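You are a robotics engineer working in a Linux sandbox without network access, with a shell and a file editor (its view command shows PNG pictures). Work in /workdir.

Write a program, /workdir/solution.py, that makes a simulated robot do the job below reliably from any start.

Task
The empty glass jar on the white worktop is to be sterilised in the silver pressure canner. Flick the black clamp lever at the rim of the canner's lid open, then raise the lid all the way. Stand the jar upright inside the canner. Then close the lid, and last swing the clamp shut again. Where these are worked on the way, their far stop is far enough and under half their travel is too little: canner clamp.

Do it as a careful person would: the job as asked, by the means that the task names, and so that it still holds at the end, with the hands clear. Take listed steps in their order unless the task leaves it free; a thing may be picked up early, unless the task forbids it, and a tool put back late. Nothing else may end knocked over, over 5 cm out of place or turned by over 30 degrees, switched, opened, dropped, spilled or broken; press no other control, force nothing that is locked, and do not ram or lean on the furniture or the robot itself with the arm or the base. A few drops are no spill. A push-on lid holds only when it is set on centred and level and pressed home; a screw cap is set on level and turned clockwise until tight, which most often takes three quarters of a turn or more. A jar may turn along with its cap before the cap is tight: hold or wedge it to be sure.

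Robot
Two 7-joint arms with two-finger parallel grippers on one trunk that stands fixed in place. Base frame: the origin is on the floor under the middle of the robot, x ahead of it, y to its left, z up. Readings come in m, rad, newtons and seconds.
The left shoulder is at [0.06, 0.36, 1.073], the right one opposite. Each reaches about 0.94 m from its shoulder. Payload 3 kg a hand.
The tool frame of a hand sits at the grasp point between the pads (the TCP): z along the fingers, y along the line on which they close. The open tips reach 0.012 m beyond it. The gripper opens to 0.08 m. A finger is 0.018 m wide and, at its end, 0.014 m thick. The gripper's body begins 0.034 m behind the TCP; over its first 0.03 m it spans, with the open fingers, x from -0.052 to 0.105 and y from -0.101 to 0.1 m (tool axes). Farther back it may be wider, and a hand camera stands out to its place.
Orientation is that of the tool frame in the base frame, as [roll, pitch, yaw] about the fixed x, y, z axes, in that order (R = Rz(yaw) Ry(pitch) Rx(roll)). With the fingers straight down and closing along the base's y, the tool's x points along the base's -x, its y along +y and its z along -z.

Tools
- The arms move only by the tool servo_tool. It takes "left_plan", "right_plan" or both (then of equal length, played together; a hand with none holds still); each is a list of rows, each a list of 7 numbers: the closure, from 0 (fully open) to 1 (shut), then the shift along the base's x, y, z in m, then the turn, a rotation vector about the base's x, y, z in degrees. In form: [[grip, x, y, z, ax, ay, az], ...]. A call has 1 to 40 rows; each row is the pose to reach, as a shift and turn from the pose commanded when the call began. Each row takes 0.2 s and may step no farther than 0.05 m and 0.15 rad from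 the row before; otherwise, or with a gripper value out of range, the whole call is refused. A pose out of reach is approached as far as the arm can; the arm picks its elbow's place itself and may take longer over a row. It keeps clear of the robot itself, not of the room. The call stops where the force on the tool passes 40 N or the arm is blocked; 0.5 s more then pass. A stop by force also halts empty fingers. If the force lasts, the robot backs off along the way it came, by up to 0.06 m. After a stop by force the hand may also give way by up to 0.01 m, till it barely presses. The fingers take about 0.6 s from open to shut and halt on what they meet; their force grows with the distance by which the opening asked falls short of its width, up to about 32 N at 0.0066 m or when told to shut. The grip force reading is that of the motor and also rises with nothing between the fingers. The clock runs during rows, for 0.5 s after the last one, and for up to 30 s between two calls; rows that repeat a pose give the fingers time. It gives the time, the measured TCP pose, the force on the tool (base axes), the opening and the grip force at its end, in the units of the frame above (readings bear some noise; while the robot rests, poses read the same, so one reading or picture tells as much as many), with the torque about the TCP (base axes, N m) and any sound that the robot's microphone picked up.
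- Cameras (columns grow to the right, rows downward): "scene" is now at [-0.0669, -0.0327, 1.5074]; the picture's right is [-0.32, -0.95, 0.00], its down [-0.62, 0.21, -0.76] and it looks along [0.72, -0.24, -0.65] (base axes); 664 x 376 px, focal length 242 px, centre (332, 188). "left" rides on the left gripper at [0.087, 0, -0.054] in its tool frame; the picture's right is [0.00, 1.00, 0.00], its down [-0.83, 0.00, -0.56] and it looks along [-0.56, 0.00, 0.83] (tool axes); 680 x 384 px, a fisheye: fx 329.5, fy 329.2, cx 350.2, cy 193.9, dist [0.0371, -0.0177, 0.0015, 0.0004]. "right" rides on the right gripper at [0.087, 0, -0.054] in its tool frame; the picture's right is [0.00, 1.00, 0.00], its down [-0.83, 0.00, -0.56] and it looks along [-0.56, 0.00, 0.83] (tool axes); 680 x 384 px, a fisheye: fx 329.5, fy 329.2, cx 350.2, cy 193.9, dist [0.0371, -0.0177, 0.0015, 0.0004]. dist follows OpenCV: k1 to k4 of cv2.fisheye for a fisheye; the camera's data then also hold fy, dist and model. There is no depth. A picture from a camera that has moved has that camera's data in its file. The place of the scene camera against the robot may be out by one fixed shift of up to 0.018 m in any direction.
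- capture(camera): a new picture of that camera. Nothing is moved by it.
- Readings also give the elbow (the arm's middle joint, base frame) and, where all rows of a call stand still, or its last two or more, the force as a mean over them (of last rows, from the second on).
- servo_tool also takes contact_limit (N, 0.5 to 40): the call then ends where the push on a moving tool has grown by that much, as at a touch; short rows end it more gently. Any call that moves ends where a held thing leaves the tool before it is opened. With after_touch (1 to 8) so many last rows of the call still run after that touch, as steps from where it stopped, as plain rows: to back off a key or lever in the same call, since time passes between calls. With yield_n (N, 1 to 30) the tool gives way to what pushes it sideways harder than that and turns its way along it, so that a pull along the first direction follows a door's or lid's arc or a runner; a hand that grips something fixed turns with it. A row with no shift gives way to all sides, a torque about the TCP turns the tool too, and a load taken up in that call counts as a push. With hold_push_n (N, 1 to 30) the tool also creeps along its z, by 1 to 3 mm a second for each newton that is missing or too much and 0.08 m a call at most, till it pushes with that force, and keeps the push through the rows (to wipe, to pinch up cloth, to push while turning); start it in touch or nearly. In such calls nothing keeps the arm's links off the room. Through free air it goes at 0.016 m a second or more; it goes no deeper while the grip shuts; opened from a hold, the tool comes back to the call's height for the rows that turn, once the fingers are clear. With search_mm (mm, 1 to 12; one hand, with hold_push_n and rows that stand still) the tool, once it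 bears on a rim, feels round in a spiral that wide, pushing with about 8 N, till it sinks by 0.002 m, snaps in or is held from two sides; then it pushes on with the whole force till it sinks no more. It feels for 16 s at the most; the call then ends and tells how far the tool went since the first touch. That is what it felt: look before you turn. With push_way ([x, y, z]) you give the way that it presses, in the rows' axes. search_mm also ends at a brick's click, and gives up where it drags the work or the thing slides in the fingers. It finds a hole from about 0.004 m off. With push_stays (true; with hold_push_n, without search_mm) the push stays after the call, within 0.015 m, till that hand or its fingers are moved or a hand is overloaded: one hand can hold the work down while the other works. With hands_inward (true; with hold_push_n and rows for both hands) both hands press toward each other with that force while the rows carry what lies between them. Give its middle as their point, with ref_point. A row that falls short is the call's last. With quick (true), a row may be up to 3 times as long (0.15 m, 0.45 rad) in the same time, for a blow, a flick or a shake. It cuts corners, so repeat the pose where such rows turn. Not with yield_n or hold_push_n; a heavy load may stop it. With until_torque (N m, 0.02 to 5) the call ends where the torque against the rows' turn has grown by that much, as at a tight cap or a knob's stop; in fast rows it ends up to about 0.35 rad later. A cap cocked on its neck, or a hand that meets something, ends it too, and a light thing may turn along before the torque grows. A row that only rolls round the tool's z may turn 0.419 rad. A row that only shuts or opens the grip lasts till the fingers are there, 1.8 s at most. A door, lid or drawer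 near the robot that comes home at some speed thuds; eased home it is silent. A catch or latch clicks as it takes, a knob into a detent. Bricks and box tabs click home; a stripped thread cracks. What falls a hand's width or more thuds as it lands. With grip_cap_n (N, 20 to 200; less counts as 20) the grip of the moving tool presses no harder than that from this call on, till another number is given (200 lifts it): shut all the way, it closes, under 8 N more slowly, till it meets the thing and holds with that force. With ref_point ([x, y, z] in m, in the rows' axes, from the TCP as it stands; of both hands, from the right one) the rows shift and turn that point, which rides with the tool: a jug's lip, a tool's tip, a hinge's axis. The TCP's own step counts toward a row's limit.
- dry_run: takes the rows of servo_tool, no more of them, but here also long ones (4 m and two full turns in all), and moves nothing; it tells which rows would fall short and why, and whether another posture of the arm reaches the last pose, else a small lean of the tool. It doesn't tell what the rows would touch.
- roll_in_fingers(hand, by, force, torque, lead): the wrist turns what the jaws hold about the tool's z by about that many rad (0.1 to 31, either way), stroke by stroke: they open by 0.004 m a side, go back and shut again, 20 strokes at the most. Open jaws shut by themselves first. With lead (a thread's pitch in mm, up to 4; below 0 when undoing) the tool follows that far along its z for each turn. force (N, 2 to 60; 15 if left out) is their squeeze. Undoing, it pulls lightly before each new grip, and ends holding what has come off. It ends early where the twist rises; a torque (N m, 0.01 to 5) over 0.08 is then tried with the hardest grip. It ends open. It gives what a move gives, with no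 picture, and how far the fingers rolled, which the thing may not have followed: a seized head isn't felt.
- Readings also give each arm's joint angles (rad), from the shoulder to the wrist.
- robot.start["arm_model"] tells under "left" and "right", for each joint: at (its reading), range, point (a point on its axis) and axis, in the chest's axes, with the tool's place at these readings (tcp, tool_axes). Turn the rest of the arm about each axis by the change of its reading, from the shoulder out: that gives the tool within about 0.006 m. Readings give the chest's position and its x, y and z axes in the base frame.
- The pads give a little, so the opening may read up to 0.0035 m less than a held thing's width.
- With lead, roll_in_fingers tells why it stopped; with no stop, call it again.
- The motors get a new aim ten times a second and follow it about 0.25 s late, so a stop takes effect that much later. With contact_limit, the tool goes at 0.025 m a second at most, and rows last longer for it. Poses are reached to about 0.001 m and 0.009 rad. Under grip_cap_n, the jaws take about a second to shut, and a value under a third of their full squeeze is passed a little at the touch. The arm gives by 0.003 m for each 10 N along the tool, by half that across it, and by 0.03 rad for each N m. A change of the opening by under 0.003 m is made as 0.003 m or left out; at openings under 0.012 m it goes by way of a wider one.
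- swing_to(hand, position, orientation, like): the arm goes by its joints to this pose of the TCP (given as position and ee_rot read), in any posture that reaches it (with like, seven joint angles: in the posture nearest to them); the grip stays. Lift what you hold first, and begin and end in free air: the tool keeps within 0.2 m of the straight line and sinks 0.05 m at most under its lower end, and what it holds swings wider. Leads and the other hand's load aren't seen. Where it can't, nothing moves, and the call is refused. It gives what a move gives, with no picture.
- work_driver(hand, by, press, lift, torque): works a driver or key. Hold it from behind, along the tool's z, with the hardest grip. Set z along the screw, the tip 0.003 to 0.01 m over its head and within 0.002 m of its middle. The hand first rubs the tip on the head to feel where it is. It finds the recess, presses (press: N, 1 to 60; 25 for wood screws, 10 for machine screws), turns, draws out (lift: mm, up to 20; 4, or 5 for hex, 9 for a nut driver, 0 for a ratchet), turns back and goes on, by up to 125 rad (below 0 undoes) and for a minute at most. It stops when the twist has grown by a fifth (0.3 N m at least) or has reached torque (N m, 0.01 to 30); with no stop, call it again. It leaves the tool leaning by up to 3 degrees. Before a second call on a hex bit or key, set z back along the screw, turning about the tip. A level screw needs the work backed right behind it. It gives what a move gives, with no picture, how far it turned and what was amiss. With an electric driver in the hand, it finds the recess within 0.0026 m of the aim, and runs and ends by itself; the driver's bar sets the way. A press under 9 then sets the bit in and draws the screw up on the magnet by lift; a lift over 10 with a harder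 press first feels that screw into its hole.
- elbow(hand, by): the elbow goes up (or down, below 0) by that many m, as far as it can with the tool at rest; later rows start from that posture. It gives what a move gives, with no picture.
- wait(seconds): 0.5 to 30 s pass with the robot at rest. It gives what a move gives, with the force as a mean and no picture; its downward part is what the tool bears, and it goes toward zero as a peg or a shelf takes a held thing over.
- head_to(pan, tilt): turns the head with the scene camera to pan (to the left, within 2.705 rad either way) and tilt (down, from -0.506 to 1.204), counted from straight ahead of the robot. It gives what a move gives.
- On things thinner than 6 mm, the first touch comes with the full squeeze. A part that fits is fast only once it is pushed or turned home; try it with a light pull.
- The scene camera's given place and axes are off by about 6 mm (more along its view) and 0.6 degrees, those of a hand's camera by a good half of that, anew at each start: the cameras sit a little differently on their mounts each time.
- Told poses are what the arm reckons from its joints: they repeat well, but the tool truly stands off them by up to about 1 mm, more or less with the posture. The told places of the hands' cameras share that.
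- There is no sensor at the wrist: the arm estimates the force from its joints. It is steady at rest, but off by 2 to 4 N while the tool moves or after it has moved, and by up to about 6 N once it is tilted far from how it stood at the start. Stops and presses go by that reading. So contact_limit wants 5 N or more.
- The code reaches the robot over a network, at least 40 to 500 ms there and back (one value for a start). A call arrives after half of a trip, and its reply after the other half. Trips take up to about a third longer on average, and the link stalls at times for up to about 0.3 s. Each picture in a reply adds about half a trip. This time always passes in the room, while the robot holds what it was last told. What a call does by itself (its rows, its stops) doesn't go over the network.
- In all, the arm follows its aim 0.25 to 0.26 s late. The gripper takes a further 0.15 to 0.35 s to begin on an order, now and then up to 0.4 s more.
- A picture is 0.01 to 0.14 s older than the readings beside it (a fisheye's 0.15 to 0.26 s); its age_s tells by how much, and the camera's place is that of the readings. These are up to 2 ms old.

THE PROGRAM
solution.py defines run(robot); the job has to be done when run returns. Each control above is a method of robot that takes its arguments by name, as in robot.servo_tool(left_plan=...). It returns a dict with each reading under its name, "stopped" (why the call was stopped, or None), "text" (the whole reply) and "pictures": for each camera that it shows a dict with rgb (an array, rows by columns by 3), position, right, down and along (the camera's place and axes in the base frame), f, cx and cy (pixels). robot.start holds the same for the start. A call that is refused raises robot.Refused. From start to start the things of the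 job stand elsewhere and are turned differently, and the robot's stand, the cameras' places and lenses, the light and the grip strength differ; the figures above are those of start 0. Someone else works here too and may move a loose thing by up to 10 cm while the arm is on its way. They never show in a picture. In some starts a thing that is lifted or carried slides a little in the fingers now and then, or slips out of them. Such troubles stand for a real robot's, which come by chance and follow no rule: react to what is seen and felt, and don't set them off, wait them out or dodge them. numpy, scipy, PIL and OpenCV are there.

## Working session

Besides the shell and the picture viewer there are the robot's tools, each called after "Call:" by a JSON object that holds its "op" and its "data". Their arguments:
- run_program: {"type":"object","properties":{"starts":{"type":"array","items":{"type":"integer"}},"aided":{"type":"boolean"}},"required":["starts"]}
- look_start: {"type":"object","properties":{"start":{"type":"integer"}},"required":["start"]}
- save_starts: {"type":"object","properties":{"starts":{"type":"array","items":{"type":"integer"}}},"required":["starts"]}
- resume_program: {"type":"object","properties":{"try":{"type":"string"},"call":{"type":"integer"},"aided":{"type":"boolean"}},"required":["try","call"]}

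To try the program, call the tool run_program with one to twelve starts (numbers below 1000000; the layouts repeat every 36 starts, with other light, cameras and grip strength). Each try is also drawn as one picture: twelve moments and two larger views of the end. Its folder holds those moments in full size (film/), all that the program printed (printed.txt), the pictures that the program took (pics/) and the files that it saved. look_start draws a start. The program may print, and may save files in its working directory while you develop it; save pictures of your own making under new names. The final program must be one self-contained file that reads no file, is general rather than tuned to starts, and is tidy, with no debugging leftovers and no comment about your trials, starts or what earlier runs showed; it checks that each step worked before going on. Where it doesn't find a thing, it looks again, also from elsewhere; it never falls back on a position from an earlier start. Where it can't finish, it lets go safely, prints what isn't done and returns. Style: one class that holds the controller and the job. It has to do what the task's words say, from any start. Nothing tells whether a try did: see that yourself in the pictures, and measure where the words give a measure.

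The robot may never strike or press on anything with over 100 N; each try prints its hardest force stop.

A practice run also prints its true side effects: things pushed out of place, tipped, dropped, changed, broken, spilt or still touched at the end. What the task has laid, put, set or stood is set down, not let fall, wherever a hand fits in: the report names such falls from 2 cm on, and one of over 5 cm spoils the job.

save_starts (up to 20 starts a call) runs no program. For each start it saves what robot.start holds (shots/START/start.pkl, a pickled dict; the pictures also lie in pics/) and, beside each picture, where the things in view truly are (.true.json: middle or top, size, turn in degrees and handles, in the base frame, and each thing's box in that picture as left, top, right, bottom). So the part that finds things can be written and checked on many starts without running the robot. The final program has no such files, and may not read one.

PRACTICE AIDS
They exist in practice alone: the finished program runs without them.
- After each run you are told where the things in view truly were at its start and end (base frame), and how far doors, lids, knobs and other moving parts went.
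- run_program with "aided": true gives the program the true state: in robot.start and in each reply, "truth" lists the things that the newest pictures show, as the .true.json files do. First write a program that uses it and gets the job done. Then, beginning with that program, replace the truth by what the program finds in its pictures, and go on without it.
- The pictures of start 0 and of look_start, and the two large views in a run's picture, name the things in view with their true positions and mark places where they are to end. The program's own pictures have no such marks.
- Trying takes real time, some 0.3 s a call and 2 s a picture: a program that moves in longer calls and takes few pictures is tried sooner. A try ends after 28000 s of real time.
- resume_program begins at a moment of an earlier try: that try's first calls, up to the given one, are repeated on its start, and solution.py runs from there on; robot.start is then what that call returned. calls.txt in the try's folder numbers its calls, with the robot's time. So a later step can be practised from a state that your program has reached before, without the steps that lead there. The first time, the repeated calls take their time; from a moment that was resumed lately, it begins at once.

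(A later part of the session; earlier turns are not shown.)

```bash
cd /workdir/dev && python summ.py 029 | tail -60; cat ../runs/029_start46/log.txt | head -120
```

```text
start37 fit>0.57 other<0.40 e1.0 lever 0/0 88/90 89/90 1/0 | jar m0.31 f0.82/3 s0.65/1 s0.51/1 m0.72/1 | rim 0.69/1 | lid 99.5/100 100/100 | set 0.996 0.996 | F7 swing_clamp
     joint margin [0.46 0.44 0.4  0.51 0.62 0.5  0.15]
start46 fit>0.60 other<0.38 e2.8 lever -0/0 89/90 | jar m0.27 f0.81/1 s0.14/31 m0.28 f0.80/2 s0.72/2 s0.58/2 m0.28 f0.82/2 s0.73/1 s0.62/2 m0.27 f0.84/2 s0.70/2 s0.61/1 m0.29 f0.84/2 s0.71/2 s0.61/2 m0.28 f0.84/2 s0.71/1 s0.60/2 m0.28 | rim | lid 99/100 | set 0.99 0.99 0.991 0.991 0.99 0.99 0.99 0.99 0.99 0.99 | F8 swing_clamp
       PRINT Could not stand the jar in the canner yet: the jar is no longer where it was seen
       PRINT Not done: stand the jar in the canner, close the lid, shut the clamp
start47 fit>0.60 other<0.40 e1.7 lever 0/0 88/90 88/90 0/0 | jar m0.31 f0.82/1 s0.75/0 s0.55/0 m0.75/1 | rim 0.70/2 | lid 99/100 100/100 | set 0.996 0.996 | F9 open_lid
start58 fit>0.58 other<0.40 e4.4 lever -1/0 88/90 89/90 -2/0 | jar m0.28 f0.74/4 s0.64/2 s0.52/3 m0.71/5 | rim 0.71/1 | lid 99.5/100 99.5/100 | set 0.997 0.997 | F10 open_lid
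start61 fit>0.56 other<0.39 e2.5 lever -1/0 90/90 88/90 0/0 | jar m0.30 f0.70/2 s0.73/1 s0.47/1 m0.31 f0.81/2 s0.76/1 s0.62/2 m0.76/0 | rim 0.69/2 | lid 99.5/100 99.5/100 | set 0.989 0.989 0.996 0.996 | F7 swing_clamp
start64 fit>0.60 other<0.39 e1.8 lever -0/0 89/90 88/90 0/-0 | jar m0.31 f0.63/1 s0.70/1 s0.55/1 m0.73/2 | rim 0.68/2 | lid 100/100 100/100 | set 0.996 0.996 | F9 grip<lead_by_edge
start66 fit>0.56 other<0.38 e3.9 lever -0/0 90/90 90/90 -0/0 | jar m0.28 f0.63/2 s0.20/15 m0.28 f0.81/1 s0.68/1 s0.54/1 m0.75/1 | rim 0.68/3 | lid 97.5/100 98.5/100 | set 0.996 0.996 | F8 open_lid
       PRINT Could not stand the jar in the canner yet: the jar is no longer where it was seen
    ~  grip<withdraw 59.5 l [0.544, 0.087, 1.191] err [2.4, 0.5, 2.3] 0.2 F [-0.2, -1.6, -0.5] op 0.0633 0.2  
    ~  rest_on_stop<open_lid 74.4 r [0.715, -0.001, 1.247] err [-2.9, 2.1, 1.5] 0.3 F [-2.3, 2.7, 0.1] op 0.032 2.2  
    ~  grip<rest_on_stop 76.2 r [0.714, -0.0, 1.248] err [-3.1, 2.2, 1.7] 0.3 F [1.6, 1.4, -0.4] op 0.0495 0.1  
start69 fit>0.60 other<0.40 e1.2 lever -1/0 88/90 88/90 0/0 | jar m0.28 f0.67/1 s0.75/2 s0.62/1 m0.74/3 | rim 0.70/2 | lid 99.5/100 99.5/100 | set 0.998 0.998 | F8 open_lid
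start75 fit>0.56 other<0.42 e3.0 lever -1/0 89/90 89/90 0/0 | jar m0.30 f0.77/1 s0.51/4 m0.31 f0.80/2 s0.62/1 s0.53/1 m0.76/3 | rim 0.73/1 | lid 99.5/100 99.5/100 | set 0.998 0.997 | F7 swing_clamp
       PRINT Could not stand the jar in the canner yet: the jar is no longer where it was seen
start88 fit>0.61 other<0.37 e2.7 lever -0/0 88/90 89/90 -0/0 | jar m0.31 f0.80/3 s0.71/1 s0.59/2 m0.73/3 | rim 0.65/1 | lid 100/100 100/100 | set 0.996 0.996 | F7 grip<rest_on_stop
start91 fit>0.59 other<0.40 e1.7 lever -0/0 88/90 88/90 1/0 | jar m0.30 f0.86/2 s0.76/1 s0.63/1 m0.73/3 | rim 0.69/2 | lid 99.5/100 100/100 | set 0.998 0.998 | F10 open_lid
    ~  grip<rest_on_stop 86.6 r [0.713, 0.18, 1.247] err [-2.8, 1.5, 0.7] 0.4 F [-1.4, -5.3, -0.8] op 0.0502 0.0  
start139 fit>0.60 other<0.39 e1.1 lever 0/0 88/90 89/90 0/0 | jar m0.28 f0.81/1 s0.18 m0.29 f0.79/2 s0.75/1 s0.58/1 m0.75/3 | rim 0.57/1 | lid 100/100 100/100 | set 0.996 0.996 | F7 grip<pinch_edge
       PRINT Could not stand the jar in the canner yet: the jar is no longer where it was seen
   FIT coarse 0.59 [0.707, 0.106, 0.0] err [26.0, 6.0, 0.0] lid -0.0
   FIT coarse 0.55 [0.706, 0.106, 0.0] err [25.0, 6.0, 0.0] lid -0.0
   FIT coarse 0.68 [0.684, 0.096, 0.0] err [3.0, -4.0, 0.0] lid -0.0
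   FIT coarse 0.46 [0.68, 0.096, 0.0] err [-1.0, -4.0, 0.0] lid -0.0
   FIT coarse 0.46 [0.68, 0.103, 0.0] err [-1.0, 3.0, 0.0] lid -0.0
   FIT coarse 0.38 [0.676, 0.1, 3.5] err [-5.0, -0.0, 3.5] lid -0.0
shift {'left': [-3.3, 0.0, 1.8], 'right': [1.2, -1.8, -1.2]}
park<park_other 4.5 r [0.33, -0.42, 1.33] err [0.1, -0.1, -0.5] 0.4 F [-2.6, 2.7, 1.5] op 0.08 0.1 q [0.1, -0.79, -0.17, 2.08, -0.12, 1.84, -0.05]  
measure_canner 7.3 l [0.579, 0.096, 1.22] err [-0.2, -0.4, -0.1] 0.0 F [-0.9, -0.6, 0.0] op 0.08 0.0 q [0.13, 0.07, 0.36, 1.6, -0.03, 1.47, 0.49]  
   FIT shut 0.63 [0.683, 0.099, 0.367] err [2.0, -1.3, 0.4] lid -0.0
   FIT open 0.33 [0.679, 0.097, 1.267] err [-1.9, -2.6, 1.3] lid -0.0
   FIT lever 0.25 -0.1 true 0.0
swing_clamp 13.1 l [0.558, 0.098, 1.16] err [-0.6, 0.4, 0.1] 0.1 F [-1.7, 0.4, 0.4] op 0.04 0.1 q [0.11, 0.0, 0.38, 1.84, -0.0, 1.3, -1.93]  
swing_clamp 15.1 l [0.552, 0.098, 1.142] err [0.0, 0.3, 0.4] 0.2 F [-0.3, 0.1, 0.6] op 0.04 0.0 q [0.11, -0.01, 0.37, 1.9, 0.0, 1.25, -2.66]  
reach_in<swing_clamp 17.3 l [0.552, 0.098, 1.107] err [-0.2, 0.6, -0.2] 0.1 F [-0.3, 0.5, 2.2] op 0.04 0.0 q [0.12, 0.0, 0.37, 1.97, -0.0, 1.17, -2.65]  
grip<swing_clamp 19.0 l [0.552, 0.099, 1.107] err [-0.2, 1.0, 0.0] 0.3 F [-0.6, 1.8, 1.7] op 0.0079 34.9 q [0.12, 0.0, 0.37, 1.97, -0.0, 1.17, -2.65]  
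swing_clamp 23.8 l [0.551, 0.097, 1.107] err [-1.6, -0.9, 0.1] 1.5 F [-5.9, -4.8, 0.5] op 0.0097 34.8 q [0.13, 0.0, 0.36, 1.97, -0.0, 1.17, -1.01]  
swing_clamp 24.8 l [0.551, 0.097, 1.107] err [-1.3, -1.3, 0.1] 1.3 F [-4.9, -2.7, 2.5] op 0.0103 35.1 q [0.13, 0.0, 0.36, 1.97, -0.0, 1.17, -0.91]  
grip<withdraw 26.9 l [0.551, 0.097, 1.107] err [-1.3, -1.2, 0.1] 1.1 F [-1.9, 0.9, 1.5] op 0.04 0.1 q [0.13, 0.0, 0.36, 1.97, -0.0, 1.17, -0.9]  
withdraw<swing_clamp 29.1 l [0.552, 0.098, 1.22] err [-0.4, 0.4, -0.1] 0.2 F [-2.5, 2.4, 2.5] op 0.04 0.0 q [0.13, -0.01, 0.35, 1.7, 0.0, 1.45, -0.89]  
measure_canner 32.7 l [0.578, 0.098, 1.22] err [0.3, 0.4, -0.2] 0.3 F [-2.6, 2.3, 2.2] op 0.08 0.0 q [0.15, 0.07, 0.33, 1.61, -0.02, 1.47, 0.48]  
   FIT shut 0.60 [0.684, 0.097, 1.7] err [1.5, -2.0, -0.6] lid -0.0
   FIT open 0.34 [0.684, 0.096, 1.7] err [1.5, -3.0, -0.6] lid -0.0
   FIT lever 0.25 88.9 true 90.0
park<swing 37.4 l [0.331, 0.439, 1.33] err [0.6, -1.0, -0.1] 0.2 F [-0.5, -0.4, 1.4] op 0.08 0.0 q [-0.03, -0.77, -0.13, 2.07, -0.09, 1.84, -0.15]  
swing 44.1 [0.4202, -0.3199, 1.2805] [-2.498, 0.784, 2.515, 2.248, 0.347, 1.452, -1.447] None
take_knob<open_lid 48.5 l [0.634, 0.097, 1.15] err [0.1, 1.1, 0.3] 0.4 F [-0.8, -2.0, -0.8] op 0.0601 0.0 q [0.16, 0.24, 0.31, 1.57, -0.08, 1.35, 0.51]  
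reach_in<take_knob 51.9 l [0.633, 0.095, 1.105] err [-0.3, -0.2, 0.1] 0.4 F [-1.7, 0.1, 1.8] op 0.0601 0.1 q [0.16, 0.25, 0.3, 1.67, -0.08, 1.24, 0.52]  
grip<take_knob 53.5 l [0.633, 0.096, 1.105] err [-0.4, 0.6, 0.0] 0.4 F [-5.5, 2.7, 1.8] op 0.0335 34.9 q [0.16, 0.25, 0.3, 1.67, -0.08, 1.24, 0.52]  
open_lid 57.4 l [0.672, 0.098, 1.187] err [0.2, 1.2, -1.2] 0.6 F [-3.2, 2.9, -2.9] op 0.0333 35.0 q [0.19, 0.38, 0.29, 1.26, -0.11, 1.52, 0.5]  
face_edge<open_lid 61.2 r [0.663, -0.056, 1.165] err [-0.3, 0.3, -0.5] 0.2 F [-2.5, 0.6, 1.8] op 0.0501 0.2 q [-0.91, 1.04, 1.52, 1.89, 0.74, 0.72, -2.93]  
take_edge<open_lid 62.2 r [0.662, -0.032, 1.164] err [0.2, -0.1, -0.9] 0.2 F [-4.4, 0.0, 1.8] op 0.0501 0.1 q [-0.85, 1.04, 1.51, 1.87, 0.74, 0.68, -2.93]  
reach_in<take_edge 64.4 r [0.661, 0.003, 1.164] err [-0.1, -0.7, -1.0] 0.2 F [-3.6, 0.3, -0.8] op 0.0501 0.2 q [-0.77, 1.06, 1.51, 1.84, 0.75, 0.62, -2.94]  
grip<pinch_edge 68.0 r [0.661, 0.004, 1.164] err [-0.7, 0.5, -1.1] 0.3 F [-1.6, 3.8, 1.2] op 0.0133 20.9 q [-0.76, 1.06, 1.51, 1.84, 0.75, 0.62, -2.94]  
grip<withdraw 70.0 l [0.673, 0.098, 1.188] err [0.9, 1.2, -0.4] 0.5 F [-2.1, -0.8, 2.1] op 0.0633 0.1 q [0.19, 0.38, 0.29, 1.26, -0.11, 1.52, 0.5]  
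withdraw<open_lid 71.8 l [0.672, 0.097, 1.238] err [-0.1, -0.1, -0.2] 0.5 F [-0.9, -0.4, 1.4] op 0.0633 0.1 q [0.22, 0.44, 0.29, 1.05, -0.13, 1.68, 0.5]  
park<open_lid 76.0 l [0.331, 0.439, 1.33] err [0.8, -0.6, 0.1] 0.4 F [0.0, 1.3, 2.8] op 0.0633 0.0 q [-0.06, -0.76, -0.12, 2.06, -0.09, 1.84, -0.16]  
grip<lead_by_edge 77.6 r [0.661, 0.004, 1.164] err [-0.2, 0.2, -0.6] 0.4 F [-3.4, 0.0, 1.1] op 0.0315 0.4 q [-0.76, 1.06, 1.51, 1.83, 0.75, 0.62, -2.94]  
lead_by_edge<open_lid 82.4 r [0.806, 0.007, 1.25] err [-0.3, -0.4, -0.1] 0.3 F [-2.7, 2.6, 0.5] op 0.0312 0.1 q [-0.38, 0.92, 1.25, 1.31, 0.93, 0.46, -1.85]  
lead_by_edge<open_lid 84.0 r [0.832, 0.008, 1.248] err [-0.1, -0.6, -0.9] 0.3 F [-5.0, 1.5, -1.2] op 0.0312 0.0 q [-0.26, 0.9, 1.11, 1.18, 0.87, 0.45, -1.59]  
!!rest_on_stop<open_lid 87.2 r [0.846, 0.01, 1.246] err [-2.6, 0.8, 0.3] 0.3 F [-5.7, -0.1, 0.8] op 0.0313 0.6 q [-0.17, 0.91, 1.0, 1.06, 0.8, 0.52, -1.4] stopped in row 11 (right hand): the force on the tool changed by as much as was asked; the commanded pose now  
grip<rest_on_stop 88.9 r [0.846, 0.009, 1.246] err [-0.2, -1.0, 0.2] 0.5 F [-3.9, -0.7, 0.6] op 0.0503 0.0 q [-0.18, 0.91, 1.01, 1.07, 0.81, 0.52, -1.41]  
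rest_on_stop<open_lid 90.5 r [0.821, -0.048, 1.25] err [0.1, -1.1, -0.7] 0.4 F [-1.6, 1.6, 1.5] op 0.0503 0.1 q [-0.44, 0.81, 1.14, 1.33, 0.94, 0.5, -1.56]  
   LID 99.0 true 100.0
grip<withdraw 92.8 r [0.822, -0.047, 1.25] err [0.2, -1.0, -0.7] 0.4 F [-1.5, 1.6, 1.6] op 0.08 0.0 q [-0.44, 0.81, 1.14, 1.33, 0.94, 0.5, -1.56]  
withdraw<rest_on_stop 97.4 r [0.421, -0.321, 1.28] err [0.6, -0.6, 0.3] 0.6 F [-2.4, -0.7, 0.5] op 0.08 0.0 q [-2.34, 0.88, 2.43, 2.26, 0.24, 1.41, -1.35]  
swing 104.7 [0.3303, -0.4197, 1.3303] [0.429, -0.841, -0.312, 2.063, -0.244, 1.888, 0.138] None
measure_canner 109.0 l [0.578, 0.094, 1.221] err [-0.1, 0.4, 1.1] 0.5 F [-1.0, -0.8, 2.0] op 0.08 0.1 q [0.11, 0.08, 0.38, 1.59, -0.03, 1.48, 0.53]  
   FIT shut 0.37 [0.686, 0.094, 3.7] err [2.7, -2.2, 0.3] lid 100.0
   FIT open 0.77 [0.685, 0.095, 3.333] err [1.6, -1.4, -0.1] lid 100.0
   JAR measure_canner score 0.27 [0.667, 0.092] err [72.8, 249.1] ([0.594, -0.157, 0.959], 0)
park<park_other 113.1 l [0.329, 0.439, 1.329] err [-0.8, -0.7, -1.1] 0.5 F [-0.7, 0.5, -0.7] op 0.08 0.2 q [-0.06, -0.78, -0.12, 2.08, -0.08, 1.83, -0.17]  
find_jar<stand_jar 116.2 r [0.573, -0.212, 1.249] err [0.2, -0.3, -0.7] 0.1 F [-3.2, 0.9, 1.3] op 0.08 0.0 q [0.54, -0.08, -0.24, 1.7, -0.02, 1.52, 0.29]  
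   JAR find_jar<stand_jar score 0.81 [0.595, -0.156] err [1.3, 0.5] ([0.594, -0.157, 0.959], 0)
park<park_other 120.1 r [0.329, -0.42, 1.33] err [-1.2, 0.1, -0.1] 0.3 F [-1.5, -0.5, -1.3] op 0.08 0.1 q [0.43, -0.85, -0.31, 2.07, -0.24, 1.89, 0.14]  
pick_jar<load_jar 125.0 l [0.595, -0.157, 1.14] err [-0.0, -0.2, -0.4] 0.1 F [-1.0, -1.8, 2.0] op 0.08 0.1 q [0.47, 0.75, 0.58, 0.89, -0.39, 1.56, 1.8]  
pick_jar<load_jar 126.8 l [0.595, -0.157, 1.059] err [-0.1, -0.4, -0.9] 0.3 F [-1.5, 0.5, 0.7] op 0.08 0.0 q [0.4, 0.77, 0.62, 1.08, -0.43, 1.41, 1.83]  
   JAR sight_jar<pick_jar score 0.14 [0.636, -0.183] err [-28.7, -12.0] ([0.665, -0.171, 0.959], 0)
PRINT Could not stand the jar in the canner yet: the jar is no longer where it was seen
grip<withdraw 128.7 l [0.595, -0.157, 1.059] err [-0.1, -0.4, -0.8] 0.3 F [-1.5, 0.5, 0.6] op 0.08 0.1 q [0.4, 0.77, 0.62, 1.08, -0.43, 1.41, 1.83]  
withdraw<let_go 131.3 l [0.595, -0.157, 1.219] err [-0.1, -0.2, -1.1] 0.3 F [-1.4, -0.3, 2.5] op 0.08 0.0 q [0.44, 0.65, 0.62, 0.9, -0.39, 1.5, 1.79]  
park<let_go 135.7 l [0.33, 0.44, 1.328] err [-0.5, -0.2, -1.5] 0.4 F [-1.0, -0.5, 1.0] op 0.08 0.1 q [-0.1, -0.77, -0.1, 2.08, -0.07, 1.83, -0.2]  
measure_canner 139.3 l [0.58, 0.088, 1.219] err [-0.1, -0.7, -1.2] 0.5 F [-0.7, 0.7, 1.6] op 0.08 0.0 q [0.07, 0.09, 0.43, 1.59, -0.04, 1.47, 0.56]  
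   FIT shut 0.37 [0.686, 0.094, 3.333] err [2.9, -2.2, -0.1] lid 100.0
   FIT open 0.78 [0.685, 0.095, 3.633] err [2.2, -1.5, 0.2] lid 100.0
   JAR measure_canner score 0.28 [0.629, 0.132] err [-35.6, 303.0] ([0.665, -0.171, 0.959], 0)
park<park_other 144.4 l [0.331, 0.44, 1.33] err [1.0, -0.1, 0.2] 0.2 F [-0.6, 0.9, 2.3] op 0.08 0.2 q [-0.12, -0.76, -0.09, 2.07, -0.06, 1.83, -0.19]  
find_jar<stand_jar 147.4 r [0.574, -0.212, 1.25] err [-0.8, 0.5, 0.2] 0.1 F [-3.2, 1.3, -0.3] op 0.08 0.2 q [0.56, -0.08, -0.26, 1.7, -0.02, 1.52, 0.29]  
   JAR find_jar<stand_jar score 0.80 [0.667, -0.17] err [1.9, 1.4] ([0.665, -0.171, 0.959], 0)
pick_jar<bring_jar_near 153.5 r [0.667, -0.17, 1.06] err [0.3, -0.8, 0.2] 0.3 F [-3.8, 0.0, -0.5] op 0.08 0.0 q [0.52, 0.28, -0.24, 1.73, 0.07, 1.14, -1.24]  
   JAR sight_jar<pick_jar score 0.72 [0.663, -0.17] err [-2.1, 0.9] ([0.665, -0.171, 0.959], 0)
pick_jar<bring_jar_near 155.2 r [0.663, -0.171, 1.046] err [-0.0, -0.5, 0.9] 0.3 F [-3.2, 0.7, -1.6] op 0.08 0.1 q [0.52, 0.28, -0.24, 1.77, 0.07, 1.1, -1.24]  
feel_down<pick_jar 157.2 r [0.662, -0.17, 1.014] err [-0.4, 0.1, 0.0] 0.3 F [-0.9, 1.7, 0.0] op 0.08 0.0 q [0.51, 0.31, -0.23, 1.81, 0.08, 1.03, -1.24]  
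   JAR sight_jar<pick_jar score 0.58 [0.663, -0.17] err [-1.6, 0.9] ([0.665, -0.171, 0.959], 0)
grip<reach_round_body 159.3 r [0.662, -0.17, 1.014] err [-0.4, 0.2, -0.1] 0.3 F [-1.2, 2.0, 0.2] op 0.072 0.0 q [0.51, 0.31, -0.23, 1.81, 0.08, 1.03, -1.24]  
grip<reach_round_body 160.9 r [0.662, -0.17, 1.014] err [-0.4, 0.2, -0.1] 0.3 F [-1.3, 2.0, 0.2] op 0.08 0.1 q [0.51, 0.31, -0.23, 1.81, 0.08, 1.03, -1.24]  
feel_down<reach_round_body 162.7 r [0.663, -0.171, 0.99] err [0.3, -0.6, 0.0] 0.3 F [-3.7, 1.7, 0.7] op 0.08 0.1 q [0.5, 0.34, -0.22, 1.84, 0.09, 0.98, -1.25]  
grip<pick_jar 164.8 r [0.663, -0.171, 0.99] err [0.3, -0.6, 0.3] 0.3 F [-3.1, 1.7, 0.1] op 0.0777 35.3 q [0.5, 0.34, -0.22, 1.84, 0.09, 0.98, -1.25]  
pick_jar<bring_jar_near 166.2 r [0.663, -0.171, 1.02] err [-0.2, -0.8, -0.3] 0.3 F [-3.3, 1.3, -3.2] op 0.0777 35.2 q [0.5, 0.3, -0.22, 1.81, 0.08, 1.04, -1.24]  
bring_jar_near<stand_jar 167.4 r [0.642, -0.178, 1.02] err [-0.2, -0.1, 0.3] 0.3 F [-1.3, 2.3, -2.2] op 0.0777 34.9 q [0.51, 0.24, -0.22, 1.9, 0.06, 1.01, -1.23]  
set_down<bring_jar_near 168.7 r [0.643, -0.178, 1.02] err [0.1, -0.1, 0.2] 0.3 F [-1.2, 2.5, -2.3] op 0.0777 35.0 q [0.51, 0.24, -0.22, 1.9, 0.06, 1.01, -1.23]  
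!!feel_down<set_down 171.1 r [0.644, -0.179, 0.99] err [1.0, -0.4, 10.3] 0.3 F [-2.2, 0.6, -3.6] op 0.0777 34.8 q [0.5, 0.28, -0.21, 1.93, 0.07, 0.95, -1.24] stopped in row 1 (right hand): the force on the tool changed by as much as was asked; the commanded pose now l 
!!feel_down<set_down 172.4 r [0.643, -0.178, 0.99] err [0.1, -0.2, 10.3] 0.3 F [-1.9, 0.1, -3.2] op 0.0777 34.9 q [0.5, 0.27, -0.21, 1.93, 0.07, 0.95, -1.24] stopped in row 1 (right hand): the force on the tool changed by as much as was asked; the commanded pose now l 
grip<withdraw 174.1 r [0.643, -0.178, 0.99] err [0.1, 0.0, 0.1] 0.1 F [-1.9, 0.0, -1.0] op 0.08 0.1 q [0.5, 0.27, -0.21, 1.93, 0.07, 0.95, -1.24]  
withdraw<set_down 177.1 r [0.643, -0.179, 1.219] err [0.3, -0.2, -0.6] 0.1 F [-3.0, -0.1, -1.2] op 0.08 0.0 q [0.47, 0.17, -0.19, 1.48, 0.03, 1.5, -1.22]  
park<park_other 180.7 r [0.329, -0.42, 1.33] err [-0.8, -0.2, 0.3] 0.2 F [-3.7, 1.4, -0.9] op 0.08 0.1 q [0.14, -0.79, -0.18, 2.07, -0.14, 1.85, -0.02]  
measure_canner 185.1 l [0.581, 0.088, 1.22] err [0.3, -0.3, 0.4] 0.2 F [0.0, -0.7, 0.6] op 0.08 0.0 q [0.06, 0.09, 0.45, 1.58, -0.04, 1.48, 0.58]  
   FIT shut 0.38 [0.686, 0.095, 3.267] err [3.2, -1.5, -0.2] lid 100.0
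   FIT open 0.80 [0.685, 0.094, 3.267] err [1.8, -2.2, -0.2] lid 100.0
   JAR measure_canner score 0.28 [0.633, 0.133] err [-10.4, 310.8] ([0.643, -0.178, 0.959], 0)
park<park_other 189.4 l [0.329, 0.441, 1.33] err [-1.0, 1.1, -0.4] 0.3 F [-1.2, 0.9, 1.2] op 0.08 0.1 q [-0.13, -0.76, -0.09, 2.07, -0.06, 1.83, -0.21]  
find_jar<stand_jar 192.4 r [0.573, -0.212, 1.25] err [0.2, 0.1, -0.2] 0.2 F [-3.4, 1.0, -2.4] op 0.08 0.1 q [0.24, -0.08, 0.04, 1.7, 0.0, 1.52, 0.28]  
   JAR find_jar<stand_jar score 0.82 [0.645, -0.178] err [1.6, 0.4] ([0.643, -0.178, 0.959], 0)
pick_jar<bring_jar_near 198.3 r [0.645, -0.178, 1.06] err [0.0, -0.1, -0.2] 0.2 F [-2.8, 1.8, 0.5] op 0.08 0.1 q [0.23, 0.2, 0.08, 1.84, -0.02, 1.1, -1.11]  
   JAR sight_jar<pick_jar score 0.73 [0.642, -0.178] err [-0.9, 0.4] ([0.643, -0.178, 0.959], 0)
pick_jar<bring_jar_near 200.0 r [0.642, -0.177, 1.045] err [-0.4, 0.4, 0.4] 0.2 F [-5.2, 1.4, -0.3] op 0.08 0.0 q [0.23, 0.21, 0.08, 1.87, -0.02, 1.06, -1.11]  
feel_down<pick_jar 202.0 r [0.642, -0.178, 1.014] err [-0.3, -0.2, -0.5] 0.2 F [-4.4, 1.7, -1.0] op 0.08 0.3 q [0.23, 0.24, 0.08, 1.91, -0.02, 0.99, -1.11]  
   JAR sight_jar<pick_jar score 0.62 [0.641, -0.179] err [-1.9, -0.6] ([0.643, -0.178, 0.959], 0)
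grip<reach_round_body 204.1 r [0.642, -0.178, 1.014] err [-0.2, -0.1, -0.2] 0.2 F [-4.2, 1.9, -1.0] op 0.072 0.1 q [0.23, 0.24, 0.08, 1.91, -0.02, 0.99, -1.11]  
grip<reach_round_body 205.7 r [0.642, -0.178, 1.014] err [-0.2, -0.1, -0.1] 0.2 F [-4.3, 1.8, -1.0] op 0.08 0.0 q [0.23, 0.24, 0.08, 1.91, -0.02, 0.99, -1.11]  
feel_down<reach_round_body 207.5 r [0.642, -0.178, 0.99] err [0.1, -0.1, 0.3] 0.2 F [-3.0, 1.8, 0.1] op 0.08 0.0 q [0.23, 0.27, 0.08, 1.93, -0.03, 0.94, -1.1]  
grip<pick_jar 209.1 r [0.642, -0.178, 0.99] err [0.0, -0.1, 0.5] 0.2 F [-2.9, 1.3, -0.4] op 0.0774 35.2 q [0.23, 0.26, 0.08, 1.93, -0.02, 0.94, -1.1]  
pick_jar<bring_jar_near 210.6 r [0.642, -0.178, 1.02] err [-0.6, -0.1, 0.1] 0.2 F [-4.5, 1.4, -4.8] op 0.0774 35.0 q [0.22, 0.23, 0.08, 1.9, -0.02, 1.01, -1.11]  
bring_jar_near<stand_jar 211.6 r [0.641, -0.179, 1.02] err [0.2, -0.3, -0.1] 0.2 F [-5.4, 1.1, -3.7] op 0.0774 35.3 q [0.22, 0.23, 0.08, 1.91, -0.02, 1.0, -1.11]  
set_down<bring_jar_near 212.8 r [0.641, -0.179, 1.02] err [0.1, -0.3, -0.1] 0.2 F [-5.5, 1.3, -3.6] op 0.0774 35.0 q [0.22, 0.23, 0.08, 1.91, -0.02, 1.0, -1.11]  
!!feel_down<set_down 215.3 r [0.641, -0.179, 0.991] err [0.5, -0.2, 10.7] 0.2 F [-3.7, 0.9, -3.2] op 0.0774 35.2 q [0.22, 0.26, 0.08, 1.94, -0.03, 0.94, -1.1] stopped in row 2 (right hand): the force on the tool changed by as much as was asked; the commanded pose now l 
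!!feel_down<set_down 216.6 r [0.641, -0.179, 0.991] err [0.1, -0.1, 10.7] 0.2 F [-3.2, 1.5, -2.1] op 0.0774 35.3 q [0.22, 0.26, 0.08, 1.94, -0.03, 0.94, -1.1] stopped in row 1 (right hand): the force on the tool changed by as much as was asked; the commanded pose now l 
grip<withdraw 217.8 r [0.641, -0.179, 0.991] err [0.1, 0.1, 0.2] 0.0 F [-2.9, 1.6, 0.7] op 0.08 0.1 q [0.22, 0.26, 0.08, 1.94, -0.03, 0.94, -1.1]  
withdraw<set_down 220.8 r [0.64, -0.179, 1.219] err [-0.5, -0.2, -1.0] 0.1 F [-4.1, 1.6, -1.9] op 0.08 0.0 q [0.22, 0.16, 0.1, 1.49, -0.01, 1.5, -1.11]  
park<park_other 224.0 r [0.329, -0.42, 1.329] err [-1.0, -0.3, -0.6] 0.4 F [-1.6, 1.7, 0.0] op 0.08 0.0 q [-0.12, -0.78, -0.05, 2.08, -0.03, 1.83, -0.16]  
measure_canner 227.7 l [0.58, 0.089, 1.219] err [-0.1, 0.3, -0.6] 0.4 F [-0.8, 1.8, 0.9] op 0.08 0.1 q [0.05, 0.09, 0.46, 1.58, -0.04, 1.48, 0.57]  
   FIT shut 0.35 [0.686, 0.095, 3.267] err [2.5, -1.1, -0.2] lid 100.0
   FIT open 0.78 [0.684, 0.094, 3.567] err [1.2, -2.2, 0.1] lid 100.0
   JAR measure_canner score 0.27 [0.636, 0.131] err [-4.6, 309.8] ([0.641, -0.179, 0.959], 0)
park<park_other 232.1 l [0.33, 0.44, 1.33] err [-0.5, 0.4, 0.1] 0.3 F [-1.0, 0.7, 0.7] op 0.08 0.1 q [-0.13, -0.76, -0.08, 2.07, -0.06, 1.83, -0.21]  
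find_jar<stand_jar 235.2 r [0.573, -0.213, 1.25] err [-0.5, 0.3, -0.4] 0.2 F [-3.3, 1.3, 0.7] op 0.08 0.0 q [-0.02, -0.08, 0.28, 1.7, 0.02, 1.52, 0.26]  
   JAR find_jar<stand_jar score 0.84 [0.642, -0.178] err [1.4, 1.3] ([0.641, -0.179, 0.959], 0)
pick_jar<bring_jar_near 241.1 r [0.643, -0.178, 1.06] err [0.3, -0.7, 0.2] 0.4 F [-2.4, 1.0, -0.1] op 0.08 0.1 q [0.01, 0.21, 0.31, 1.84, -0.08, 1.11, -1.06]  
   JAR sight_jar<pick_jar score 0.70 [0.639, -0.179] err [-1.6, 0.3] ([0.641, -0.179, 0.959], 0)
pick_jar<bring_jar_near 242.8 r [0.64, -0.179, 1.045] err [0.4, -0.4, -0.2] 0.4 F [-4.2, 0.8, -0.6] op 0.08 0.1 q [0.01, 0.21, 0.31, 1.87, -0.08, 1.07, -1.06]  
```

```bash
cd /workdir/dev && wc -l final.py && cat final.py | sed -n 1,420p
```

```text
829 final.py
"""Opens the pressure canner, stands the glass jar in it and shuts it again.

Things are found by fitting their outlines to the pictures of the hand cameras.
The left hand works the clamp and moves the lid by its knob over the lowest part
of its arc. Higher up the knob faces the wall, so there the right hand leads the
lid by its edge. After every step the canner is inspected, and what is seen
decides which step comes next.

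Lengths are in metres and angles in degrees; a pose is (place, rotation matrix).
"""

from collections import Counter

import cv2
import numpy as np
from scipy.spatial.transform import Rotation


# Geometry

def turn(axis, degrees):
    return Rotation.from_euler(axis, degrees, degrees=True).as_matrix()


def down(yaw=0, pitch=0):
    """The tool with its fingers down, pitched forward and then yawed."""
    return turn("z", yaw) @ turn("y", 180 - pitch)


def bearing(way):
    return np.degrees(np.arctan2(way[..., 1], way[..., 0]))


def distance(one, other):
    """The level distance between two places."""
    return np.linalg.norm(np.asarray(one)[..., :2] - np.asarray(other)[..., :2], axis=-1)


def at_height(place, z):
    return np.array([place[0], place[1], z])


def between(start, end, step):
    """Poses on the straight way from start to end, each within one row of the last."""
    shift = end[0] - start[0]
    twist = Rotation.from_matrix(end[1] @ start[1].T).as_rotvec()
    count = 1 + int(max(np.linalg.norm(shift) / step, np.linalg.norm(twist) / 0.13))
    return [(start[0] + shift * part, Rotation.from_rotvec(twist * part).as_matrix() @ start[1])
            for part in np.linspace(0, 1, count + 1)[1:]]


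def grid(spans, counts):
    axes = [np.linspace(-span, span, count) for span, count in zip(spans, counts)]
    return np.stack(np.meshgrid(*axes, indexing="ij"), -1).reshape(-1, len(spans))


# Outlines: arrays of short edges, run anticlockwise round the darker side as seen from above

def line(corners, pieces=1):
    corners = np.array(corners, float)
    marks = np.linspace(0, len(corners) - 1, (len(corners) - 1) * pieces + 1)
    points = np.stack([np.interp(marks, np.arange(len(corners)), axis) for axis in corners.T], -1)
    return np.stack([points[:-1], points[1:]], 1)


def arc(radius, z, pieces, start=0, end=360):
    angles = np.radians(np.linspace(start, end, pieces + 1))
    return line([(radius * np.cos(a), radius * np.sin(a), z) for a in angles])


def rectangle(back, front, half_width, z):
    corners = [(front, -half_width), (front, half_width), (back, half_width), (back, -half_width)]
    return line([(x, y, z) for x, y in corners + corners[:1]], 6)


def band(edges, half_width):
    """The two borders of a level band along these edges."""
    across = np.cross(edges[:, 1] - edges[:, 0], [0, 0, 1])
    across *= half_width / np.linalg.norm(across, axis=1, keepdims=True)
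    return np.concatenate([edges + across[:, None], (edges - across[:, None])[:, ::-1]])


def mirrored(edges):
    return edges[:, ::-1] * [1, -1, 1]


def placed(edges, places, yaws):
    """A copy of the outline for each place and yaw."""
    angles = np.radians(yaws)[:, None, None]
    cos, sin = np.cos(angles), np.sin(angles)
    x, y, z = np.moveaxis(edges, -1, 0)
    return np.stack([cos * x - sin * y + places[:, 0, None, None],
                     sin * x + cos * y + places[:, 1, None, None],
                     z + np.zeros_like(angles)], -1)


# The robot
HANDS = ("left", "right")
SHOULDER = {"left": np.array([0.06, 0.36, 1.073]), "right": np.array([0.06, -0.36, 1.073])}
PARK = {"left": np.array([0.33, 0.44, 1.33]), "right": np.array([0.33, -0.42, 1.33])}
PARK_POSTURE = [0.47, -0.86, -0.34, 2.06, -0.26, 1.9, 0.16]
SIDE_POSE = (np.array([0.42, -0.32, 1.28]), down(90, 45))
SIDE_POSTURE = [-1.99, 1.18, 2.31, 2.26, -0.1, 1.39, -1.02]
HAND_LENGTH, WRIST_OFFSET, ARM_LENGTH = 0.207, 0.088, 0.703
WIDE = 0.08
FINGER = np.concatenate([
    line([(0.0086, 0.049, -0.0048), (0.0086, 0.049, 0.0072)], 10),
    line([(0.0086, 0.041, -0.0136), (0.0086, 0.048, -0.0068)], 8),
    line([(0.0086, 0.0541, 0.0072), (0.0086, 0.0541, -0.0048)], 6),
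    line([(0.0086, 0.057, -0.0091), (0.0086, 0.065, -0.021)], 6),
    line([(0.0086, 0.0498, 0.0084), (0.0086, 0.0533, 0.0084)], 4)])
FINGERS = np.concatenate([FINGER, mirrored(FINGER)])

# The canner, from its axis with x toward the hinge; heights count from the floor of the room
HINGE = np.array([0.125, 0, 1.075])
KNOB = np.array([-0.05, 0, 1.105])
LID_EDGE = np.array([-0.05, -0.093, 1.078])
CLAMP = np.array([-0.1305, 0, 1.107])
CLAMP_STOP, LID_STOP, LID_AJAR = 90, 100, 30
LID_THICKNESS, POT_FLOOR = 0.013, 0.006
HANDLE = band(line([(0.041, 0.12, 1.041), (0.028, 0.1405, 1.041), (0, 0.149, 1.041),
                    (-0.028, 0.1405, 1.041), (-0.041, 0.12, 1.041)], 4), 0.0052)
POT_RIM = arc(0.11, 1.07, 72)
OPEN_CANNER = np.concatenate([POT_RIM, HANDLE, mirrored(HANDLE)])
SHUT_CANNER = np.concatenate([arc(0.1173, 1.0795, 72), arc(0.0173, 1.1105, 24) + [KNOB[0], 0, 0],
                              HANDLE, mirrored(HANDLE)])
LID_UNDERSIDE = arc(0.1173, 1.071, 60, 90, 290)
LEVER = np.concatenate([rectangle(-0.007, 0.031, 0.0068, z) for z in (1.084, 1.09)]
                       + [rectangle(-0.0185, 0.0185, 0.0035, z) for z in (1.09, 1.1115)])

# The jar on the worktop, with x toward the camera: edges of the glass and its bare silhouette
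JAR_INNER = np.concatenate([arc(0.0305, 1.018, 16, 125, -125), arc(0.03, 0.902, 6, 55, -55)])
JAR_OUTER = np.concatenate([arc(0.0375, 0.902, 10, -70, 70), arc(0.0348, 1.018, 14, 60, 300)])
JAR_WALL = np.concatenate([line([(0, 0.0345, 0.935), (0, 0.0345, 0.985)], 5),
                           line([(0, 0.03, 0.908), (0, 0.03, 0.928)], 2)])
JAR_ENDS = np.concatenate([arc(0.0325, 1.016, 28), arc(0.035, 0.902, 12, -80, 80)])
JAR_SIDE = line([(0, 0.0365, 0.915), (0, 0.0365, 0.995)], 7)

# Heights of the tool
BODY_Z, NECK_Z, CLEAR_Z, HOVER_Z, CARRY_Z, LOOK_Z = 0.99, 1.014, 1.045, 1.06, 1.21, 1.25
# Above this height the wrist keeps in front of the hinge, clear of the wall cupboard
CUPBOARD_Z, CUPBOARD_X = 1.255, 0.07
CANNER_LOOKOUTS = [("left", (0.36, 0.25, 1.36)), ("right", (0.36, -0.2, 1.36)),
                   ("left", (0.4, 0.5, 1.36))]
JAR_LOOKOUTS = [("right", (-0.13, -0.3, LOOK_Z)), ("right", (-0.05, -0.48, LOOK_Z)),
                ("left", (-0.13, 0.3, LOOK_Z)), ("right", (-0.03, -0.24, LOOK_Z))]
ATTEMPTS = 6


# Vision

def prepare(picture, camera_shift=0):
    """A picture's camera data with the images that outlines are matched against."""
    view = dict(picture, position=np.add(picture["position"], camera_shift))
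    rgb = np.asarray(picture["rgb"], np.float32)
    view["grey"] = cv2.GaussianBlur(np.log(rgb.mean(2) + 12), (0, 0), 0.8)
    colour = cv2.GaussianBlur(np.log(rgb + 12), (0, 0), 0.8)
    dx, dy = cv2.Sobel(colour, -1, 1, 0, scale=1 / 8), cv2.Sobel(colour, -1, 0, 1, scale=1 / 8)
    cos, sin, strength = (cv2.GaussianBlur(part.mean(2), (0, 0), 1.5)
                          for part in (dx * dx - dy * dy, 2 * dx * dy, dx * dx + dy * dy))
    view["slope_cos"], view["slope_sin"] = cos / (strength + 1.44e-4), sin / (strength + 1.44e-4)
    return view


def project(view, edges):
    """Where the edges lie in the picture, and which way they run there."""
    rays = edges - view["position"]
    x, y, z = (rays @ np.asarray(view[axis]) for axis in ("right", "down", "along"))
    if "dist" in view:
        radius = np.hypot(x, y) + 1e-9
        angle = np.arctan2(radius, z)
        scale = angle * np.polyval([*view["dist"][::-1], 1], angle * angle) / radius
    else:
        scale = 1 / np.maximum(z, 1e-3)
    ends = np.stack([view["cx"] + view["f"] * scale * x,
                     view["cy"] + view.get("fy", view["f"]) * scale * y], -1)
    run = ends[..., 1, :] - ends[..., 0, :]
    return ends.mean(-2), np.arctan2(run[..., 1], run[..., 0])


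def sample(image, pixels):
    return cv2.remap(image, pixels.astype(np.float32) - 0.5, None, cv2.INTER_LINEAR,
                     borderValue=np.nan)


def contrast(view, edges, gap, scale):
    """For each edge, from -1 to 1: how much brighter the picture is outside it than inside."""
    pixels, angles = project(view, edges)
    across = gap * np.stack([-np.sin(angles), np.cos(angles)], -1)
    step = sample(view["grey"], pixels + across) - sample(view["grey"], pixels - across)
    return np.tanh(np.nan_to_num(step) / scale)


def alignment(view, edges):
    """For each edge, from -1 to 1: how well the picture's own edges run along it."""
    pixels, angles = project(view, edges)
    return -np.nan_to_num(sample(view["slope_cos"], pixels) * np.cos(2 * angles)
                          + sample(view["slope_sin"], pixels) * np.sin(2 * angles))


def search(score, seeds, levels):
    """Coarse-to-fine search for the best score; a level is (spans, counts, gap, kept)."""
    best = np.atleast_2d(seeds)
    for spans, counts, gap, kept in levels:
        guesses = (best[:, None] + grid(spans, counts)).reshape(-1, best.shape[1])
        batches = np.array_split(guesses, 1 + len(guesses) // 2000)
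        scores = np.concatenate([score(batch, gap) for batch in batches])
        best = guesses[np.argsort(-scores)[:kept]]
    return best[0], scores.max()


def fit_camera(view, pose):
    """How far a hand's camera sits from its told place, in tool axes, by the open fingers."""
    def score(shifts, gap):
        edges = pose[0] + (FINGERS - shifts[:, None, None]) @ pose[1].T
        return contrast(view, edges, gap, 0.8).mean(1)

    levels = [((0.01,) * 3, (21,) * 3, 2.5, 1), ((0.0015,) * 3, (7,) * 3, 1.5, 1),
              ((0.0005,) * 3, (7,) * 3, 1, 1)]
    return search(score, np.zeros(3), levels)[0]


def fit_outline(view, outline, seed, levels, scale=0.3):
    """The (x, y, yaw) at which a dark outline matches best, and its score."""
    def score(guesses, gap):
        return contrast(view, placed(outline, guesses, guesses[:, 2]), gap, scale).mean(1)

    return search(score, seed, levels)


def spot_canner(views):
    """The canner's rough (x, y, yaw) from afar, or None."""
    levels = [((0.26, 0.55, 0), (53, 111, 1), 3, 200), ((0, 0, 45), (1, 1, 13), 3, 20),
              ((0.006, 0.006, 4), (5, 5, 3), 2, 1)]
    fits = [fit_outline(view, outline[::2], (0.6, 0, 0), levels)
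            for view in views for outline in (SHUT_CANNER, OPEN_CANNER)]
    canner, score = max(fits, key=lambda fit: fit[1])
    return canner if score > 0.42 else None


def fit_canner(view, outline, rough):
    levels = [((0.12, 0.12, 0), (49, 49, 1), 4, 1), ((0.008, 0.008, 20), (9, 9, 21), 2.5, 1),
              ((0.002, 0.002, 2), (7, 7, 7), 2, 1), ((0.0006, 0.0006, 0.6), (5, 5, 5), 1.6, 1)]
    return fit_outline(view, outline, rough, levels)


def fit_lever(view, rough):
    levels = [((0, 0, 65), (1, 1, 66), 2.5, 1), ((0.004, 0.004, 10), (9, 9, 11), 2, 1),
              ((0.001, 0.001, 2), (5, 5, 9), 1.5, 1)]
    return fit_outline(view, LEVER, rough, levels, scale=1.5)[0]


def fit_jar(view, places, in_pot=False):
    """The likeliest of these places for the upright jar, refined, and its score."""
    def facing(ends, side, guesses):
        yaws = bearing(view["position"][:2] - guesses)
        graze = np.degrees(np.arcsin(0.035 / np.maximum(distance(view["position"], guesses), 0.035)))
        parts = [placed(ends, guesses, yaws), placed(side, guesses, yaws - graze),
                 placed(mirrored(side), guesses, yaws + graze)]
        return np.concatenate(parts, 1) + [0, 0, POT_FLOOR * in_pot]

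    def glass(guesses, gap):
        edges = facing(np.concatenate([JAR_OUTER, JAR_INNER]), JAR_WALL, guesses)
        steps = contrast(view, edges, gap, 0.1)
        if in_pot:
            steps[:, :len(JAR_OUTER)] = abs(steps[:, :len(JAR_OUTER)])
        return steps.mean(1)

    def whole(guesses, gap):
        silhouette = alignment(view, facing(JAR_ENDS, JAR_SIDE, guesses)).mean(1)
        return (glass(guesses, gap) + silhouette) / 2

    rough, score = search(whole, places, [((0, 0), (1, 1), 2, 20), ((0.001, 0.001), (3, 3), 2, 1)])
    return search(glass, rough, [((0.003, 0.003), (13, 13), 1.5, 1)])[0], score


class CannerJob:
    """The controller of both arms and the job. A step that fails raises RuntimeError."""

    def __init__(self, robot):
        self.robot = robot
        self.readings = robot.start
        self.aim = {hand: self.pose(hand) for hand in HANDS}
        self.closure = dict.fromkeys(HANDS, 0.0)
        self.sideways = False
        pictures = robot.start["pictures"]
        self.camera_shift = {hand: fit_camera(prepare(pictures[hand]), self.pose(hand))
                             for hand in HANDS}
        self.canner = spot_canner([prepare(pictures["scene"])]
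                                  + [self.view(hand, pictures[hand]) for hand in HANDS])
        self.clamp_angle = 0
        self.grasp_z = BODY_Z
        self.lid_open = self.lid_at_stop = self.loaded = False

    # The job

    def run(self):
        steps = [("open the clamp", lambda: self.swing_clamp(CLAMP_STOP)),
                 ("raise the lid", self.open_lid),
                 ("stand the jar in the canner", self.stand_jar),
                 ("close the lid", self.close_lid),
                 ("shut the clamp", lambda: self.swing_clamp(0))]
        attempts = Counter()
        done = 0
        try:
            while True:
                self.inspect()
                done = self.steps_done()
                if done == len(steps) or attempts[done] == ATTEMPTS:
                    break
                attempts[done] += 1
                name, step = steps[done]
                try:
                    step()
                except RuntimeError as trouble:
                    print(f"Could not {name} yet: {trouble}")
                    self.let_go()
        except RuntimeError as trouble:
            print(f"Cannot go on: {trouble}")
        self.let_go()
        left = [name for name, _ in steps[done:]]
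        print("Not done: " + ", ".join(left) if left else "Done: the jar stands in the clamped canner")

    def steps_done(self):
        if self.loaded:
            return 3 if self.lid_open else 4 if self.clamp_angle > 4 else 5
        if self.lid_open:
            return 2 if self.lid_at_stop else 1
        return 1 if self.clamp_angle > CLAMP_STOP - 10 else 0

    def let_go(self):
        """Frees both hands and parks them, as far as they can be moved."""
        for action in (self.withdraw, self.park):
            for hand in HANDS:
                try:
                    if not self.parked(hand):
                        action(hand)
                except RuntimeError as trouble:
                    print(f"Could not draw the {hand} hand back: {trouble}")

    # The canner

    def inspect(self):
        """Measures the canner, and seeks it anew if it isn't where it was."""
        lookouts = list(CANNER_LOOKOUTS)
        while self.canner is None or not self.measure_canner():
            if not lookouts:
                raise RuntimeError("the canner is not to be seen")
            self.canner = spot_canner([self.look(*lookouts.pop(0))])

    def measure_canner(self):
        """Reads the canner's place, lid, clamp and load from above; tells whether it was seen."""
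        for _ in range(3):
            expected = self.canner
            view = self.look("left", self.on_canner((-0.105, 0, 1.22)), expected[2])
            shut, shut_score = fit_canner(view, SHUT_CANNER, expected)
            opened, open_score = fit_canner(view, OPEN_CANNER, expected)
            if max(shut_score, open_score) < 0.36:
                return False
            self.lid_open = open_score > shut_score
            self.canner = opened if self.lid_open else shut
            if distance(self.canner, expected) < 0.015:
                break
        if self.lid_open:
            places = grid((0.072, 0.072), (73, 73))
            places = self.canner[:2] + places[distance(places, (0, 0)) < 0.073]
            self.loaded = fit_jar(view, places, in_pot=True)[1] > 0.5
        else:
            seed = (*self.on_canner(CLAMP)[:2], self.canner[2] + CLAMP_STOP / 2)
            self.clamp_angle = fit_lever(view, seed)[2] - self.canner[2]
            self.lid_at_stop = False
        return True

    def on_canner(self, point):
        return at_height(self.canner, 0) + np.asarray(point) @ turn("z", self.canner[2]).T

    def on_lid(self, point, angle):
        return self.on_canner(HINGE + (point - HINGE) @ turn("y", angle).T)

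    # The clamp

    def swing_clamp(self, goal):
        """Takes the lever by its wing and turns it against its stop."""
        wing = self.on_canner(CLAMP)
        square = self.canner[2] - 180
        way = np.sign(goal - self.clamp_angle)
        beyond = goal + 5 * way
        self.glide("left", [wing + (0, 0, 0.035)], square + self.clamp_angle, opening=0.04)
        self.reach_in("left", (wing, down(square + self.clamp_angle)), "the clamp")
        width = self.grip("left", 0)
        if not 0.004 < width < 0.018:
            raise RuntimeError("the fingers missed the clamp")
        self.move("left", [(wing, down(square + angle))
                           for angle in np.linspace(self.clamp_angle, beyond, 21)[1:]])
        # A stiff lever pries the fingers apart and lags behind them.
        lag = np.degrees(np.arcsin(np.clip((self.opening("left") - width) / 0.018, 0, 0.25)))
        if lag > 3:
            self.move("left", [(wing, down(square + beyond + lag * way))])
        self.withdraw("left")

    # The lid

    def open_lid(self):
        self.turn_sideways()
        if self.lid_open:
            self.take_edge(self.sight_lid(LID_STOP - 10))
        else:
            self.take_knob(0)
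            try:
                self.move("left", [self.knob_pose(angle) for angle in range(2, LID_AJAR + 1, 2)])
                self.face_edge(LID_AJAR)
                self.take_edge(LID_AJAR)
                self.pinch_edge()
            except RuntimeError:
                self.lower_by_knob()
                raise
            self.withdraw("left")
            self.park("left")
        try:
            self.lead_by_edge(LID_STOP - 4)
```

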